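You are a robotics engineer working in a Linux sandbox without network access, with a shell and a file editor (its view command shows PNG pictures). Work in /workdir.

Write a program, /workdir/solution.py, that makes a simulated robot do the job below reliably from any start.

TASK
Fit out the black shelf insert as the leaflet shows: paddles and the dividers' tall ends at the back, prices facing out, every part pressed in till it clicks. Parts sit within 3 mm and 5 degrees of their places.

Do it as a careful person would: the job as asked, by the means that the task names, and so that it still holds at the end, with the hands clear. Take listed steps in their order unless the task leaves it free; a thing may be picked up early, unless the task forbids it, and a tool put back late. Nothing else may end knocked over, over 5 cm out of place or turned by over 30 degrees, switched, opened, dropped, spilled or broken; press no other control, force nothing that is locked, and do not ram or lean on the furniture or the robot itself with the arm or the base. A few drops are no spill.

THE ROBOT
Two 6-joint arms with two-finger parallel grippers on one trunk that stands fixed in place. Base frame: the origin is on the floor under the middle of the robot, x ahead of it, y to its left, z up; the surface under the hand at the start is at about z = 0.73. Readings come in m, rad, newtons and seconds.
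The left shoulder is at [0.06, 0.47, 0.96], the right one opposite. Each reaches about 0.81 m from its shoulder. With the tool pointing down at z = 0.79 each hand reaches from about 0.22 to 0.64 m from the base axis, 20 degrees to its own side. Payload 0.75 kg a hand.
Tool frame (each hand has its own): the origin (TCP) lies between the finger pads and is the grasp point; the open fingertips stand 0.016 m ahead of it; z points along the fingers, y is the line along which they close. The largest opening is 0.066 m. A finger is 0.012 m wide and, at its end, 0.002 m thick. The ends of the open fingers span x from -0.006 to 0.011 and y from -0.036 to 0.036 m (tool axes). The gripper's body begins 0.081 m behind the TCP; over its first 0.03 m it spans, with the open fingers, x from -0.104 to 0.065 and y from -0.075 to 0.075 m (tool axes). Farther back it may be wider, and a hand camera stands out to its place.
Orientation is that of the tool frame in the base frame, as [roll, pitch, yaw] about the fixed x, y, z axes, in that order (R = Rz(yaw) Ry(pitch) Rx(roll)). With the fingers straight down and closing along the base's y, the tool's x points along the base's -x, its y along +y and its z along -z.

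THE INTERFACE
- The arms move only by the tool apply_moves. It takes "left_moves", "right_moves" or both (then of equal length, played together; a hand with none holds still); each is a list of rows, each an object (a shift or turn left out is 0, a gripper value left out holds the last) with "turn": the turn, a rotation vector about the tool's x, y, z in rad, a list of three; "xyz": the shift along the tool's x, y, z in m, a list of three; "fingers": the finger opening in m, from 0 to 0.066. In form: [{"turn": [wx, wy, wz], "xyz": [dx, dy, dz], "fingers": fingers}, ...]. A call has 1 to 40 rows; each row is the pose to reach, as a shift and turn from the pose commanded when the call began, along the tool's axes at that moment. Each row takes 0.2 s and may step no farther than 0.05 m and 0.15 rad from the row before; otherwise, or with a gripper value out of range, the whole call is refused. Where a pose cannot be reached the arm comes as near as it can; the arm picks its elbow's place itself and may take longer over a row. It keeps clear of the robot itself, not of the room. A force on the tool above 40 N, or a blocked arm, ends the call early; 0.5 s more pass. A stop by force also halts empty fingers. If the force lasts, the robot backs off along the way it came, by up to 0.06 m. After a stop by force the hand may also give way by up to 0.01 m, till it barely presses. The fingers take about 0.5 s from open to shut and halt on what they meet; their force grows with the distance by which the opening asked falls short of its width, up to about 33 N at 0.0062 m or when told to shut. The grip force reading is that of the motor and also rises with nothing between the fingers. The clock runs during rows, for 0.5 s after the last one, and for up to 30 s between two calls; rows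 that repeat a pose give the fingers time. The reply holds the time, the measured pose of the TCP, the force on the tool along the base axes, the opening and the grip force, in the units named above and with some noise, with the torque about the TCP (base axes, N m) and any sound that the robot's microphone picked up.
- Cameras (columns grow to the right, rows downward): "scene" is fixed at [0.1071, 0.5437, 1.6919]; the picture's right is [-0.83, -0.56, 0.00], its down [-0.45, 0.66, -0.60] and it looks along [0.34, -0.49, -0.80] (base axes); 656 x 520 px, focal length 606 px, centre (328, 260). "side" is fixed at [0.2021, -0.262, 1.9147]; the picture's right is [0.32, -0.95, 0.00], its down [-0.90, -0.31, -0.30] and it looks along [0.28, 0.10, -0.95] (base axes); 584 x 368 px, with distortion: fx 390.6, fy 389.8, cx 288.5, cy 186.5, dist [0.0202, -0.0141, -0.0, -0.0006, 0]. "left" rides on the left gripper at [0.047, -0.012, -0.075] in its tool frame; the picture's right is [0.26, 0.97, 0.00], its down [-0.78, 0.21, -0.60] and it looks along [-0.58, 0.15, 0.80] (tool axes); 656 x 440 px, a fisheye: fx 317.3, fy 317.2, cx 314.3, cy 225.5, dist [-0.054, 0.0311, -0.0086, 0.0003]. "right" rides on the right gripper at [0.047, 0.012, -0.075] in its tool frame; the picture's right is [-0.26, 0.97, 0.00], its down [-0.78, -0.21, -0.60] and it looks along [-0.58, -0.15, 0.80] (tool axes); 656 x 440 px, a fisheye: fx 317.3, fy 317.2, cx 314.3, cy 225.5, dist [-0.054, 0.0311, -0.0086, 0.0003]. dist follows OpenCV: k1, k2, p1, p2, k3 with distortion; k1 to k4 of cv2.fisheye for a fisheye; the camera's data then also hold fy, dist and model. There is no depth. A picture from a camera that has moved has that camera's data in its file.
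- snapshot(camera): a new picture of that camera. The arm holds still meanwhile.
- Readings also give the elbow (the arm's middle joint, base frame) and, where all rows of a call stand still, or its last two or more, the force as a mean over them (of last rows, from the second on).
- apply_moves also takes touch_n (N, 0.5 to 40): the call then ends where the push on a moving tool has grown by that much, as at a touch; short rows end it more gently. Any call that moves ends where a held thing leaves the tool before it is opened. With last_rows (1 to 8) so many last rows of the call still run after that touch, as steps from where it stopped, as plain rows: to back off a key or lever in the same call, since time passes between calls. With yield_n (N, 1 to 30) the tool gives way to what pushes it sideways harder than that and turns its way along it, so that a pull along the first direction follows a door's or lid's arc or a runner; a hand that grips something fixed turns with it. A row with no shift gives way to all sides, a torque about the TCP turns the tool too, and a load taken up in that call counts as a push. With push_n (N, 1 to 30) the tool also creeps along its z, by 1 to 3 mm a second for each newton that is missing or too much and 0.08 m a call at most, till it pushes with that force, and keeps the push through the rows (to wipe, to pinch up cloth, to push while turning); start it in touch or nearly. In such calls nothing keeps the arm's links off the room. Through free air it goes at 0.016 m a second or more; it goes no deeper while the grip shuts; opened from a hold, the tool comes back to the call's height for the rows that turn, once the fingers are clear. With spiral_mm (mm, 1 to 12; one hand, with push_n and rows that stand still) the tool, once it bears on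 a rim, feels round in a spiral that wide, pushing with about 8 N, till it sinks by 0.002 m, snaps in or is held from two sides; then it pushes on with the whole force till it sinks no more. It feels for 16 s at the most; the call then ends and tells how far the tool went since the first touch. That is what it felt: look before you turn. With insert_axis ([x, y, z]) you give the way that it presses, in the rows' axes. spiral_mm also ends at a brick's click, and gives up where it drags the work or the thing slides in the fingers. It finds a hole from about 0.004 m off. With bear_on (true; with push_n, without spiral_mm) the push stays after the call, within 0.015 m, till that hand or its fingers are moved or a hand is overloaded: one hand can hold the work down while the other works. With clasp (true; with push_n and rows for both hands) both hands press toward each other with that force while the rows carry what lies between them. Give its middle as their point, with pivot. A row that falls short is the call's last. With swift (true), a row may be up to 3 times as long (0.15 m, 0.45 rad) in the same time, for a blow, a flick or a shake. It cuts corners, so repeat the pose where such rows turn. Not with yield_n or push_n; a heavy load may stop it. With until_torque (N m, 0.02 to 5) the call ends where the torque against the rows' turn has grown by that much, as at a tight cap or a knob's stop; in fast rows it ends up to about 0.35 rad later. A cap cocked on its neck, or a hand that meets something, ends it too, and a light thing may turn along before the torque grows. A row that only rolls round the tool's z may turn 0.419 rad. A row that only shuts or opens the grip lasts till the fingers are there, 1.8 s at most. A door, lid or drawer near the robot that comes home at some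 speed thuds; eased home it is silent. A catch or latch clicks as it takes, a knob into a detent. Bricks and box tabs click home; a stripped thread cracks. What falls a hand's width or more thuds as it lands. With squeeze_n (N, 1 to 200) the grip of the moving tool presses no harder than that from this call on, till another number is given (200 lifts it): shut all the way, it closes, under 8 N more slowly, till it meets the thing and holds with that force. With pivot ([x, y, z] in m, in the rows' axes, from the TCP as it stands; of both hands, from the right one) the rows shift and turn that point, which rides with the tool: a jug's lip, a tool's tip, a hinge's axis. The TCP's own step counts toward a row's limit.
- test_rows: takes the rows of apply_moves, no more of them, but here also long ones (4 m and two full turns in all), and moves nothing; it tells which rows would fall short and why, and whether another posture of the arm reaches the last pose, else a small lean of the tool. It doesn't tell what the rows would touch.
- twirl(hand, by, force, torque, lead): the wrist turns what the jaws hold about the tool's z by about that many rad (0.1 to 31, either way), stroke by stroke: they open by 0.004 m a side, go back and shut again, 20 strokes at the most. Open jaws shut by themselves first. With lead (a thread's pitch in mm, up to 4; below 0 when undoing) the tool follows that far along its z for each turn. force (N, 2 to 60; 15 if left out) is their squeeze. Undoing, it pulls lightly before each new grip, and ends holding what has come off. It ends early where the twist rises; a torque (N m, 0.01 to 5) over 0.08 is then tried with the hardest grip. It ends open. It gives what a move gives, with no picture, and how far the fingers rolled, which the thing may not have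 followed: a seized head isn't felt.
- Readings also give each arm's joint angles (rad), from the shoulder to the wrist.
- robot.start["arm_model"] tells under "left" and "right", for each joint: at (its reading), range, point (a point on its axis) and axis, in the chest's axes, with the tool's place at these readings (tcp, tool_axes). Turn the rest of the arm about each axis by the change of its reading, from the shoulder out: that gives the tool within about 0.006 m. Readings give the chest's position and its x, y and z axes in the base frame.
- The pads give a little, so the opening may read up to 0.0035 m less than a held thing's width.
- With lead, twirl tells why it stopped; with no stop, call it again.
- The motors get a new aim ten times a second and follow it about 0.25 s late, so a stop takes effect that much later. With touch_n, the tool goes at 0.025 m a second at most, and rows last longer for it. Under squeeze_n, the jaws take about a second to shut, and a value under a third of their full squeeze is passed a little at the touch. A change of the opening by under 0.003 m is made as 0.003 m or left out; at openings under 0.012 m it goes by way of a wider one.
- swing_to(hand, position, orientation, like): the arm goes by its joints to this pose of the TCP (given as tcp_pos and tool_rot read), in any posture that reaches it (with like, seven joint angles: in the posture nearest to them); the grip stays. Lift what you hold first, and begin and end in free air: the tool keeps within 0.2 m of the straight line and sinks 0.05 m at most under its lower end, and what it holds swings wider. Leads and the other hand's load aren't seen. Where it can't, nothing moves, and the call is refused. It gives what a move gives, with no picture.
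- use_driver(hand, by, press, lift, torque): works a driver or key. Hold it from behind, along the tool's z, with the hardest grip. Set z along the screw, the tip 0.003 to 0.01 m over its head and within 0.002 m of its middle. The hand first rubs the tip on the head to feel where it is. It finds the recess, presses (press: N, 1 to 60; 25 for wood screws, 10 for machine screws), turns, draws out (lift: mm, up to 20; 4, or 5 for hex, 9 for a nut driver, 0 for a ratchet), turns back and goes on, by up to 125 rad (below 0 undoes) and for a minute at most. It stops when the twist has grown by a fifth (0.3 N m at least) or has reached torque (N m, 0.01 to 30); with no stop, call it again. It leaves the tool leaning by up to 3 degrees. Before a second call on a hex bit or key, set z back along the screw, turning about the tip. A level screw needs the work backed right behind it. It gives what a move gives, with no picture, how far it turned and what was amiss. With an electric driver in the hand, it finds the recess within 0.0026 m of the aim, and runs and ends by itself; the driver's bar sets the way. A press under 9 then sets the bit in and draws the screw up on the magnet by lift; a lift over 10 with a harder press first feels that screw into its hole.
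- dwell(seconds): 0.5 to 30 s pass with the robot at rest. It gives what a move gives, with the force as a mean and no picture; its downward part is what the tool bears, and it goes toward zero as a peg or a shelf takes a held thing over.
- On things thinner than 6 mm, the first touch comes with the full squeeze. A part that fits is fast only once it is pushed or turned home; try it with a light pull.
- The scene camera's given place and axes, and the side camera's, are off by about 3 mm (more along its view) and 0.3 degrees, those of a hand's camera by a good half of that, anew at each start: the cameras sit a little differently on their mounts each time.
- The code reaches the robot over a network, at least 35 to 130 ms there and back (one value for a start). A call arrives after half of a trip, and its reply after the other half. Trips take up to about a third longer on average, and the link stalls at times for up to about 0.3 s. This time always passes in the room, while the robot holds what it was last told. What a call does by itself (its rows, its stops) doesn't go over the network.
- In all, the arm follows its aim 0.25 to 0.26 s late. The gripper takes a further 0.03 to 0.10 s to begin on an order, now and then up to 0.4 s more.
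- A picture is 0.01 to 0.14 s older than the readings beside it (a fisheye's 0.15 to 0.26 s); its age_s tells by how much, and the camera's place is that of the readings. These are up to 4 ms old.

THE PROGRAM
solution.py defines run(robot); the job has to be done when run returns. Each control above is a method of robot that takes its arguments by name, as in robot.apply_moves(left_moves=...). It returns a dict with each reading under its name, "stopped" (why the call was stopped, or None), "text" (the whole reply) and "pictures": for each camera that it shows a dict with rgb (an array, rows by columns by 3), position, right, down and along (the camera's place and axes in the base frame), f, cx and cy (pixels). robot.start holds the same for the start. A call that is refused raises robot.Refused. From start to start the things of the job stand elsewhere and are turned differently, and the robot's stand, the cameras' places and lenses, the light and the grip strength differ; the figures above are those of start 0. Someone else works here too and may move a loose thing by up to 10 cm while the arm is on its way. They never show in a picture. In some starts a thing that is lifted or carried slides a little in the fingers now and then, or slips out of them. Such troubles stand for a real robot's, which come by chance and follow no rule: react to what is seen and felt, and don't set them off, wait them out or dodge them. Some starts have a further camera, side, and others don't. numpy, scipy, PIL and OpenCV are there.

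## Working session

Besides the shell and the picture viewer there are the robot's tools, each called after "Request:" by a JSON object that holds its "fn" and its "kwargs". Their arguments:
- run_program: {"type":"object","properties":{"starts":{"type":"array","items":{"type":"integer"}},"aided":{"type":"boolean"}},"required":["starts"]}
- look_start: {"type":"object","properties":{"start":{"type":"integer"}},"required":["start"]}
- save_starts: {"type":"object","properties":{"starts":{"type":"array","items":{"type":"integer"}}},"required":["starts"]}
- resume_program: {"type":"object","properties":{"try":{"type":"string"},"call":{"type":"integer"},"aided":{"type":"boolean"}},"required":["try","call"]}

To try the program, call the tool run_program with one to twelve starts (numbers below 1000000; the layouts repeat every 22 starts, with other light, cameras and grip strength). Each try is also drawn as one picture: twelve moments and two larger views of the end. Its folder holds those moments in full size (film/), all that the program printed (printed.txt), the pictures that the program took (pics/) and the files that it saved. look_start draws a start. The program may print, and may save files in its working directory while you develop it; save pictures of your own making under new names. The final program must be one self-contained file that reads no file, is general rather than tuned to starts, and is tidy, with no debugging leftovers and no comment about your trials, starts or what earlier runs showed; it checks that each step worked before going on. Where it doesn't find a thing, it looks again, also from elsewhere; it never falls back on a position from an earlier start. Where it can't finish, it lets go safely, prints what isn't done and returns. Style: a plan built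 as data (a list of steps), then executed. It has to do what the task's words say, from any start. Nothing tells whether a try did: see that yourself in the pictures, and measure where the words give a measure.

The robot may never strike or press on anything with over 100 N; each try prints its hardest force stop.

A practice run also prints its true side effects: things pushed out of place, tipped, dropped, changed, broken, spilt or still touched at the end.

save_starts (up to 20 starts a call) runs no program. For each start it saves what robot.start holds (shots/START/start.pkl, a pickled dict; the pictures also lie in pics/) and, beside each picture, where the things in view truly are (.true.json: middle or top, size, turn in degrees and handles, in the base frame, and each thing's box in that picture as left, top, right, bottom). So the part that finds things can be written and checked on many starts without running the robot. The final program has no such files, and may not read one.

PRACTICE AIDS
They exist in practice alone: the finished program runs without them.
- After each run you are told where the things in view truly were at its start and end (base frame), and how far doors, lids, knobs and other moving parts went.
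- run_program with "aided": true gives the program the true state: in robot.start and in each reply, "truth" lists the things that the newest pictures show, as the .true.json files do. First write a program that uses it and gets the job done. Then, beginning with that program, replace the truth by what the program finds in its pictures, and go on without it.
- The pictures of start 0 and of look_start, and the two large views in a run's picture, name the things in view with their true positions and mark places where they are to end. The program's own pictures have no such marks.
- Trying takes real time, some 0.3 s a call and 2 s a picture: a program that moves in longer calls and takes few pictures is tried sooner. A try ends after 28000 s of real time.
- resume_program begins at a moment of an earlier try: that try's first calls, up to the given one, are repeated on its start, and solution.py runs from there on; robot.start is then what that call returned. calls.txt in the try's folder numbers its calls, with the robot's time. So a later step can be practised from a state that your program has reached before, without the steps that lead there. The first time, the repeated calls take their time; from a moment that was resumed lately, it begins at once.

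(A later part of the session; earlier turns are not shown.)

```bash
cd /workdir/dev; wc -l src/*.py
```

```text
   159 src/a_core.py
   175 src/b_shapes.py
   176 src/c_arm.py
   244 src/d_vision.py
   228 src/e_find.py
   150 src/f_room.py
   257 src/g_plan.py
   252 src/h_eyes.py
   143 src/i_hands.py
   185 src/j_fit.py
   143 src/k_job.py
  2112 total
```

```bash
cd /workdir/dev; cat src/a_core.py src/b_shapes.py src/c_arm.py
```

```text
"""Fits out the shelf insert with tracks, dividers, front stops and lane tags, as the leaflet shows.

The arms calibrate themselves on the insert, the parts are found by matching their edges in the
hand cameras' pictures, and a planner chooses the grips and regrips that bring each to its seat.
Lengths are in m and angles in rad, except in the shape tables, which are in mm.
"""
import contextlib
import copy
import functools
import itertools
from collections import namedtuple

import cv2
import numpy as np
from scipy.linalg import block_diag
from scipy.optimize import least_squares
from scipy.sparse.csgraph import dijkstra
from scipy.spatial import ConvexHull
from scipy.spatial.transform import Rotation

MM = 0.001
DEG = np.pi / 180
X, Y, Z = range(3)
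UP = np.array([0.0, 0.0, 1.0])


class Setback(Exception):
    """A step did not work as planned; it may be tried again after a new look."""


class Lost(Setback):
    """A part is not where it was thought to be."""

    def __init__(self, part):
        super().__init__(f'the {part.kind} is not where it was')
        self.part = part


def trace(*what):
    pass


# ---------------------------------------------------------------- poses
# All of these also take stacks of poses.

def rot(axis, angle):
    angle = np.asarray(angle, float)
    i, j = (axis + 1) % 3, (axis + 2) % 3
    out = np.zeros(angle.shape + (3, 3))
    out[..., axis, axis] = 1
    out[..., i, i] = out[..., j, j] = np.cos(angle)
    out[..., j, i] = np.sin(angle)
    out[..., i, j] = -np.sin(angle)
    return out


def pose(rotation=np.eye(3), position=(0, 0, 0)):
    rotation, position = np.asarray(rotation, float), np.asarray(position, float)
    out = np.zeros(np.broadcast_shapes(rotation.shape[:-2], position.shape[:-1]) + (4, 4))
    out[..., :3, :3], out[..., :3, 3], out[..., 3, 3] = rotation, position, 1
    return out


def shift(position):
    return pose(position=position)


def inverse(frame):
    back = np.swapaxes(frame[..., :3, :3], -1, -2)
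    return pose(back, -(back @ frame[..., :3, 3:])[..., 0])


def moved(frame, points):
    points = np.asarray(points, float)
    origin = frame[..., :3, 3] if points.ndim == 1 else frame[..., None, :3, 3]
    return points @ np.swapaxes(frame[..., :3, :3], -1, -2) + origin


def from_twist(twist):
    """The pose for a rotation vector followed by a shift."""
    twist = np.asarray(twist, float)
    return pose(Rotation.from_rotvec(twist[..., :3]).as_matrix(), twist[..., 3:])


def to_twist(frame):
    return np.concatenate([Rotation.from_matrix(frame[..., :3, :3]).as_rotvec(), frame[..., :3, 3]], -1)


def length(vectors):
    return np.linalg.norm(vectors, axis=-1)


def unit(vectors):
    return vectors / (length(vectors)[..., None] + 1e-12)


def apart(first, second):
    """The distance and the angle between two poses."""
    twist = to_twist(inverse(first) @ second)
    return length(twist[..., 3:]), length(twist[..., :3])


# ---------------------------------------------------------------- kinematics
# Joints: waist, shoulder, elbow, forearm roll, wrist bend, tool roll. The wrist is only ever bent
# one way, so that each pose has one posture and no path crosses the wrist's singularity.

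UPPER_ARM, FOREARM, HAND_LENGTH, ELBOW_SET = 0.30594, 0.3, 0.1997, 0.1974
JOINT_LOW = np.array([-1.9, -1.2, 0.52, -2.9, 0.2, -2.9])
JOINT_HIGH = np.array([1.9, 1.19, 2.9, 2.9, 2.08, 2.9])


def links(q):
    """Frames of upper arm, forearm and tool, seen from the shoulder; z runs along each."""
    q = np.asarray(q, float)
    waist = rot(Z, q[..., 0])
    upper = waist @ rot(Y, q[..., 1] + ELBOW_SET)
    fore = waist @ rot(Y, q[..., 1] + q[..., 2]) @ rot(Z, q[..., 3])
    tool = fore @ rot(Y, q[..., 4]) @ rot(Z, q[..., 5])
    elbow = UPPER_ARM * upper[..., Z]
    return pose(upper), pose(fore, elbow), pose(tool, elbow + FOREARM * fore[..., Z] + HAND_LENGTH * tool[..., Z])


def posture(tool):
    """The joint angles for a tool pose seen from the shoulder; NaN where it is out of reach."""
    wrist = tool[..., :3, 3] - HAND_LENGTH * tool[..., :3, Z]
    with np.errstate(invalid='ignore'):
        bend = np.arccos(((wrist ** 2).sum(-1) - UPPER_ARM ** 2 - FOREARM ** 2) / (2 * UPPER_ARM * FOREARM))
    waist = np.arctan2(wrist[..., Y], wrist[..., X])
    lean = (np.arctan2(length(wrist[..., :2]), wrist[..., Z])
            - np.arctan2(FOREARM * np.sin(bend), UPPER_ARM + FOREARM * np.cos(bend)))
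    rest = rot(Y, -lean - bend) @ rot(Z, -waist) @ tool[..., :3, :3]
    return np.stack([waist, lean - ELBOW_SET, bend + ELBOW_SET, np.arctan2(rest[..., 1, 2], rest[..., 0, 2]),
                     np.arccos(np.clip(rest[..., 2, 2], -1, 1)), np.arctan2(rest[..., 2, 1], -rest[..., 2, 0])], -1)


def joint_room(q):
    """How far the nearest joint is from the end of its usable range; negative beyond it."""
    return np.nan_to_num(np.minimum(q - JOINT_LOW, JOINT_HIGH - q).min(-1), nan=-1.0)


def joint_lines(q):
    """The direction of each joint's axis and a point on it."""
    upper, fore, tool = links(q)
    wrist = moved(fore, [0, 0, FOREARM])
    axes = [UP, upper[:3, Y], upper[:3, Y], fore[:3, Z], fore[:3, Y], tool[:3, Z]]
    return np.array(axes), np.array([np.zeros(3), np.zeros(3), fore[:3, 3], wrist, wrist, wrist])


def joint_torques(q, point, force):
    axes, points = joint_lines(q)
    return (axes * np.cross(point - points, force)).sum(1)


def weight_torques(q):
    upper, fore, tool = links(q)
    masses = [(0.8, moved(upper, [0, 0, 0.214]), 2), (0.73, moved(fore, [0, 0, 0.189]), 4),
              (0.71, moved(tool, [-0.02, 0, -0.104]), 6)]
    return sum(joint_torques(q, centre, -9.81 * mass * UP) * (np.arange(6) < carriers)
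               for mass, centre, carriers in masses)
# ---------------------------------------------------------------- shapes

def box(xs, ys, zs):
    return np.array(list(itertools.product(xs, ys, zs)), float)


def prism(axis, ends, outline):
    return np.array([np.insert(np.array(corner, float), axis, end) for end in ends for corner in outline])


class Shape:
    """A union of convex solids, each given by its corners in mm; shades tell paints apart."""

    def __init__(self, solids, shades=None, step=3):
        self.solids = [np.asarray(solid, float) * MM for solid in solids]
        self.shades = np.zeros(len(solids)) if shades is None else np.array(shades)
        faces = [np.unique(ConvexHull(solid).equations.round(7) + 0.0, axis=0) for solid in self.solids]
        most = max(map(len, faces))
        self.planes = np.array([face[np.minimum(np.arange(most), len(face) - 1)] for face in faces])
        self.corners = np.vstack(self.solids)
        self.low, self.high = self.corners.min(0), self.corners.max(0)
        self.middle = (self.low + self.high) / 2
        points, tangents = [], []
        for solid, face in zip(self.solids, faces):
            touching = np.abs(solid @ face[:, :3].T + face[:, 3]) < 1e-6
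            for i, j in itertools.combinations(range(len(solid)), 2):
                if (touching[i] & touching[j]).sum() >= 2:
                    count = max(1, round(length(solid[j] - solid[i]) / (step * MM)))
                    points += list(solid[i] + np.outer((np.arange(count) + 0.5) / count, solid[j] - solid[i]))
                    tangents += [unit(solid[j] - solid[i])] * count
        outside = self.distance(np.array(points)) > -1e-5
        self.points, self.tangents = np.array(points)[outside], np.array(tangents)[outside]

    def distance(self, points, limit=1.0):
        """A lower bound of the points' distance from the shape; it is close where below the limit."""
        flat = np.ascontiguousarray(points.reshape(-1, 3).T)
        out = np.maximum(self.low[:, None] - flat, flat - self.high[:, None]).max(0)
        near = np.nonzero(out < limit)[0]
        for some in np.array_split(near, len(near) // 2000 + 1):
            out[some] = np.maximum(out[some], (self.planes[..., :3] @ flat[:, some] + self.planes[..., 3:]).max(1).min(0))
        return out.reshape(points.shape[:-1])

    def cast(self, eye, rays):
        """Where rays first meet the shape: the range, the face's normal and its shade."""
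        height = self.planes[..., :3] @ eye + self.planes[..., 3]
        slope = self.planes[..., :3] @ rays.T
        crossing = -height[..., None] / np.where(slope == 0, 1e-12, slope)
        entries = np.where(slope < 0, crossing, -np.inf)
        enter, leave = entries.max(1), np.where(slope >= 0, crossing, np.inf).min(1)
        enter = np.where((enter < leave) & (enter > 0), enter, 9.0)
        each, solid = np.arange(len(rays)), enter.argmin(0)
        return enter[solid, each], self.planes[solid, entries[solid, :, each].argmax(1), :3], self.shades[solid]

    def skin(self, step):
        """Points all over the surface, about this many mm apart."""
        points = [self.corners]
        for solid in self.solids:
            for a, b, c in solid[ConvexHull(solid).simplices]:
                count = int(max(length(b - a), length(c - a), length(c - b)) / (0.5 * step * MM)) + 1
                i, j = np.triu_indices(count + 1)
                points.append(a + np.outer(i, b - a) / count + np.outer(j - i, c - a) / count)
        points = np.vstack(points)
        points = points[self.distance(points) > -1e-5]
        return points[np.unique(np.floor(points / (step * MM)), axis=0, return_index=True)[1]]

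    def resting(self, down):
        """The pose, with its middle over the origin, in which it lies on the side that is nearest to down."""
        faces = ConvexHull(self.corners).equations
        face = faces[(faces[:, :3] @ down).argmax()]
        turn = Rotation.align_vectors([-UP], [face[:3]])[0].as_matrix()
        return pose(turn, np.r_[-(turn @ self.middle)[:2], -face[3]])


class Thing:
    """Something in the room. Its x points to its back, y to its left and z up from its underside."""

    def __init__(self, kind, frame, shape=None):
        self.kind, self.frame, self.shape = kind, frame, shape or SHAPES[kind]
        self.colour, self.seated = None, False

    @property
    def middle(self):
        return moved(self.frame, self.shape.middle)

    def distance(self, points, limit=1.0):
        return self.shape.distance(moved(inverse(self.frame), points), limit)

    def cast(self, eye, rays):
        return self.shape.cast(moved(inverse(self.frame), eye), rays @ self.frame[:3, :3])


LANES = (70, 0, -70)
DIVIDER_LINES = (105, 35, -35, -105)
STOP_ROW, TAG_ROW = -90.5, -121
INSERT_HEIGHT = 22
RACK_SLOTS, RACK_FLOOR = (88, 0, -88), 8
LEAFLET_LEAN = 30 * DEG
LEAFLET_LANES, LEAFLET_TAG_ROW = (-95, -127, -159), 25


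def insert_shape():
    def ridge(middle, width, eaves, top, flat):
        return [(middle + side * half / 2, z) for side in (-1, 1) for half, z in ((width, 0), (width, eaves), (flat, top))]

    def wall(inner, side, width, flat):
        return [(inner, 0), (inner, 4), (inner + side * (width - flat), 7), (inner + side * width, 7), (inner + side * width, 0)]

    ribs = []
    for side in (-1, 1):
        ribs.append(prism(Y, (-125, 125), ridge(side * 78.5, 6, 5, 8, 2.3)))
        ribs.append(prism(X, (53, 77.5), ridge(side * 117.5, 4, 4.4, 7, 1.7)))
        ribs.append(ribs[-1] * [-1, 1, 1])
        for lane in LANES:
            ribs.append(prism(X, (53, 77.5), ridge(lane + side * 22.5, 4, 4.4, 7, 1.7)))
            ribs.append(ribs[-1] * [-1, 1, 1])
            ribs.append(prism(X, (-99.5, -78.5), wall(lane + side * 20.5, side, 4, 2.3)))
            ribs.append(prism(X, (-128, -114), wall(lane + side * 29.5, side, 3, 1.5)))
            ribs.append(prism(Y, (lane - 29.5, lane + 29.5), wall(TAG_ROW + side * 4, side, 3, 1.5)))
    ribs += [prism(Y, (lane - 24.5, lane + 24.5), wall(-99.5, -1, 4, 2.3)) for lane in LANES]
    return Shape([box((-128.4, 80.5), (-125, 125), (-INSERT_HEIGHT, 0))] + ribs, [0.4] + [1.2] * len(ribs), step=5)


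def leaflet_shape():
    def paint(layer, outline):
        return prism(X, (-0.05 * layer, 1), outline)

    def patch(layer, ys, zs):
        return paint(layer, list(itertools.product(ys, zs)))

    solids = [box((0, 3), (-210, 210), (0, 305)), patch(1, (-185, -70), (21, 117)),
              paint(1, [(193, 206), (168, 237), (107, 217), (105, 205), (132, 183)])]
    solids += [patch(2, (lane - 20.5, lane - 11.5), (46, 115)) for lane in LEAFLET_LANES + (-63,)]
    return Shape([solid @ rot(Y, LEAFLET_LEAN).T for solid in solids], [0, 1, 1] + [0] * 4, step=8)


GUSSET = [(46, 1), (68.4, 1), (68.4, 26), (48, 45), (46, 45)]
SHAPES = {
    'insert': insert_shape(),
    'brackets': Shape([box((x - 12, x + 12), (-148, 148), (-INSERT_HEIGHT, -17)) for x in (-90, 50)]),
    'leaflet': leaflet_shape(),
    'rack': Shape([box((-22, 22), (-125, 125), (0, RACK_FLOOR))]
                  + [box((-8, 8), (slot - 33.5, slot + 33.5), (1, 18)) for slot in RACK_SLOTS], step=5),
    'track': Shape([box((-75, 75), (-20, 20), (0, 6)), box((41.5, 46.7), (-19, 19), (1, 57.4)),
                    prism(Y, (8, 10.6), GUSSET), prism(Y, (-10.6, -8), GUSSET)]),
    'divider': Shape([box((-75, 75), (-10, 10), (0, 4)),
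                      prism(Y, (-2, 2), [(-75, 1), (75, 1), (75, 60), (-30, 60), (-75, 30)])]),
    'stop': Shape([box((-8.5, 8.5), (-20, 20), (0, 9)), box((-1.75, 1.75), (-29, 29), (8.4, 51.6))], step=2),
    'tag': Shape([box((-3.5, 3.5), (-29, 29), (0, 38))], step=2),
}

# The hand, in the tool's frame. A finger's sections are z, x from and to, and y from and to, counted from its pad.
FINGER_SECTIONS = [(16, -3.5, 10, 0, 2.5), (-20, -17, 17, 2, 19.5), (-42, -26, 25, 4, 26), (-55, -27, 28, 4, 27),
                   (-74, -22, 22, 4, 27)]
FINGER = np.vstack([box(section[1:3], section[3:], section[:1]) for section in FINGER_SECTIONS])
FINGERTIP, PAD = np.array([[3.2, 0, 16], [3.2, 0, 10]]) * MM
PALM = [np.vstack([box((-22, 18), (-76, 76), (-110, -72)), box((-35, 28), (-30, 30), (-110, -72))]),
        box((-115, -58), (-24, 24), (-142, -88)), box((-60, -25), (-15, 15), (-140, -105)),
        box((25, 65), (-24, 24), (-96, -71)), box((-30, 30), (-30, 30), (-205, -110))]
LINKS = [Shape([box((-45, 30), (-35, 35), (0, 330))]), Shape([box((-32, 32), (-36, 36), (-20, 255))])]
FINGER_SKIN = Shape([FINGER]).skin(4)
FINGER_SKIN = np.vstack([FINGER_SKIN[FINGER_SKIN[:, Z] > -0.02], [p for p in Shape([FINGER]).skin(8) if p[Z] < -0.018]])
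PALM_SKIN = Shape(PALM).skin(14)
LINK_SKINS = [link.skin(35) for link in LINKS]
HAND_MARGINS = np.r_[np.tile(np.interp(FINGER_SKIN[:, Z], [-0.05, 0.005], [4, 0.7]), 2), np.full(len(PALM_SKIN), 7)] * MM


def hand_skin(gap):
    finger = FINGER_SKIN + [0, gap / 2, 0]
    return np.vstack([finger, finger * [1, -1, 1], PALM_SKIN])


@functools.lru_cache(None)
def hand_shape(gap_mm):
    finger = FINGER + [0, gap_mm / 2, 0]
    return Shape([finger, finger * [1, -1, 1]] + PALM, step=50)
# ---------------------------------------------------------------- arm control

SHOULDER = np.array([0.06, 0.47, 0.96])
OPEN = 0.066
STIFFNESS = np.array([60.0, 265.0, 400.0, 78.0, 110.0, 15.0])
RUN_IN = np.array([5, 8, 14, 20, 20, 20]) * 1e-3
FAST = 0.21

Held = namedtuple('Held', 'part grip place')  # the grip as planned, and the part's true place in the tool's frame


class Lag:
    """How far a joint rests from its aim, by sag and friction; it is learnt while the arm moves."""

    START = np.array([[0, 0, -2.5, 0], [0, 3.5, -7, -1.8], [0, 2.5, -5, -0.6],
                      [0, 13, -2.5, 0], [0, 8, -4, 0], [0, 0, -2, 0]]) * 1e-3
    DOUBT = np.array([[1, 0, 2, 0], [3, 1, 4, 0.8], [2, 1, 3, 1], [1, 5, 2, 2], [1, 8, 2, 2], [1, 10, 2, 2]]) * 1e-3
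    SCATTER = 2e-3

    def __init__(self):
        self.weights = self.START.copy()
        self.spread = np.array([np.diag(doubt ** 2) for doubt in self.DOUBT])

    @staticmethod
    def terms(q, way):
        load = weight_torques(q)
        return np.stack([np.ones(6), load, way, way * np.abs(load)], 1)

    def __call__(self, q, way):
        return (self.weights * self.terms(q, way)).sum(1)

    def learn(self, q, way, seen, joints):
        terms, miss = self.terms(q, way), seen - self(q, way)
        for j in np.nonzero(joints)[0]:
            reach = self.spread[j] @ terms[j]
            gain = reach / (terms[j] @ reach + self.SCATTER ** 2 + miss[j] ** 2 / 4)
            self.weights[j] += gain * miss[j]
            self.spread[j] -= np.outer(gain, reach)


class Arm:
    """One arm. Its postures q are true joint angles: the readings plus the calibrated offsets."""

    def __init__(self, robot, name):
        self.robot, self.name = robot, name
        self.side = 1 if name == 'left' else -1
        self.shoulder = shift(SHOULDER * [1, self.side, 1])
        self.base, self.offset = self.shoulder, np.zeros(6)
        self.camera = self.given_camera = None
        self.lag = Lag()
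        self.held = None
        self.clicked = False
        self.take(robot.start)
        self.aim, self.astray = self.reading.copy(), False

    def take(self, reply):
        rotation = Rotation.from_euler('xyz', reply[self.name + '_tool_rot']).as_matrix()
        self.read_tool = pose(rotation, reply[self.name + '_tcp_pos'])
        self.reading = posture(inverse(self.shoulder) @ self.read_tool)
        self.gap = reply[self.name + '_finger_gap']
        self.force = np.array(reply[self.name + '_ft_force'])
        self.clicked |= any(sound in str(reply.get('heard')) for sound in ('snap', 'click'))
        if self.held:
            self.held.part.frame = self.tool() @ self.held.place

    @property
    def q(self):
        return self.reading + self.offset

    def tool(self, q=None):
        return self.base @ links(self.q if q is None else q)[2]

    def solve(self, tool):
        return posture(inverse(self.base) @ tool)

    def skin(self, q, gap=None):
        """Points on the hand, then on the two links, in these postures."""
        upper, fore, tool = (self.base @ frame for frame in links(q))
        return np.concatenate([moved(tool, hand_skin(self.gap if gap is None else gap)),
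                               moved(upper, LINK_SKINS[0]), moved(fore, LINK_SKINS[1])], -2)

    def grasps(self, width):
        """Whether the fingers have halted on something this wide."""
        return max(width - 0.004, 0.0008) < self.gap < width + 0.003

    def load(self):
        """Points on the held part, in the tool's frame."""
        return self.held and moved(self.held.place, self.held.part.shape.points[::2])

    def bodies(self, q=None, gap=None):
        frames = [self.base @ frame for frame in links(self.q if q is None else q)]
        shapes = LINKS + [hand_shape(round((self.gap if gap is None else gap) / MM))]
        return [Thing('arm', frame, shape) for frame, shape in zip(frames, shapes)]

    def aim_for(self, q, way=np.zeros(6)):
        """The aim that brings the joints to q when they turn this way; with no way, that rests them there."""
        return q - self.offset - self.lag(q, way)

    def rows(self, aims, speeds):
        """Cuts a line through joint aims into rows, within what a row may step."""
        aims, speeds = np.array([self.aim] + list(aims)), np.array(speeds)
        tools = links(np.linspace(aims[:-1], aims[1:], 9))[2]
        distance, angle = (8 * step.reshape(8, -1).max(0)
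                           for step in apart(tools[:-1].reshape(-1, 4, 4), tools[1:].reshape(-1, 4, 4)))
        angle = np.maximum(angle, np.abs(np.diff(aims, axis=0)).max(1))
        times = np.cumsum(np.r_[0, np.maximum(distance / (0.2 * speeds), angle / np.minimum(1.2 * speeds, 0.13)) + 1e-9])
        ticks = np.linspace(0, times[-1], int(times[-1]) + 2)[1:]
        return [np.array([np.interp(tick, times, joint) for joint in aims.T]) for tick in ticks]

    def play(self, rows, fingers=None):
        while rows:
            twists = to_twist(inverse(links(self.aim)[2]) @ links(np.array(rows[:40]))[2])
            count = int(np.cumprod(length(twists[:, :3]) < 2.8).sum())
            moves = [{'turn': twist[:3].tolist(), 'xyz': twist[3:].tolist()} for twist in twists[:count]]
            if fingers is not None:
                moves[0]['fingers'] = float(fingers)
            self.follow(self.robot.apply_moves(**{self.name + '_moves': moves}), rows[count - 1])
            rows = rows[count:]

    def follow(self, reply, aim):
        """Takes in the reply to a move to this aim."""
        self.take(reply)
        if reply['stopped']:
            self.aim, self.astray = self.aim_for(self.q), True
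            raise Setback(f'the {self.name} arm was stopped: {reply["stopped"]}')
        self.aim = aim

    def go(self, path, speed, fingers=None, free=True):
        """Follows a path of postures and rests at its end. Speed is one number or one for each leg."""
        here, aims, speeds, run = self.q, [], [], np.zeros(6)
        for q, pace in zip(path, np.broadcast_to(speed, len(path))):
            way = np.sign(q - here)
            aims += [self.aim_for(here, way), self.aim_for(q, way)]
            speeds += [FAST, pace]
            run, here = run * (np.sign(run) == way) + q - here, q
        rows = self.rows(aims, speeds)
        rest = self.aim_for(here)
        self.play(rows + [rows[-1]] * 3 + [(rows[-1] + rest) / 2, rest], fingers)
        if free:
            self.lag.learn(here, way, self.reading - rows[-1], np.abs(run) > RUN_IN)

    def line(self, tool, start=None):
        """The postures along a straight move of the tool."""
        start = self.tool() if start is None else start
        twist = to_twist(inverse(start) @ tool)
        shares = np.linspace(0, 1, int(length(twist[3:]) / 0.012 + length(twist[:3]) / 0.1) + 2)[1:]
        return self.solve(start @ from_twist(np.outer(shares, twist)))

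    def slide(self, tool, speed=0.05, fingers=None, free=True):
        path = self.line(tool)
        if joint_room(path).min() < -0.12:
            raise Setback(f'the {self.name} arm cannot reach that')
        self.go(path, speed, fingers, free)

    def swing(self, q):
        """Goes to a posture by the joints, which also makes the aim known again after a stop."""
        aim = self.aim_for(q)
        tool = self.shoulder @ links(aim)[2]
        like = np.insert(aim * np.where([1, 0, 0, 1, 0, 1], -self.side, 1), 2, 0)
        self.follow(self.robot.swing_to(hand=self.name, position=tool[:3, 3].tolist(), like=like.tolist(),
                                        orientation=Rotation.from_matrix(tool[:3, :3]).as_euler('xyz').tolist()), aim)
        self.astray = False

    def grip(self, opening):
        self.play([self.aim] * 2, opening)

    def relax(self):
        """Stops pressing on whatever it touches."""
        self.play(self.rows([self.aim_for(self.q)], [0.1]))

    def press(self, force):
        """Pushes straight down at the fingertips with about this force."""
        q = self.q
        torques = joint_torques(q, moved(links(q)[2], PAD), -force * UP)
        pushed = self.aim_for(q, np.sign(torques) * [0, 1, 1, 0, 0, 0]) + torques / STIFFNESS
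        self.play(self.rows([pushed], [0.025]) + [pushed] * 2)
```

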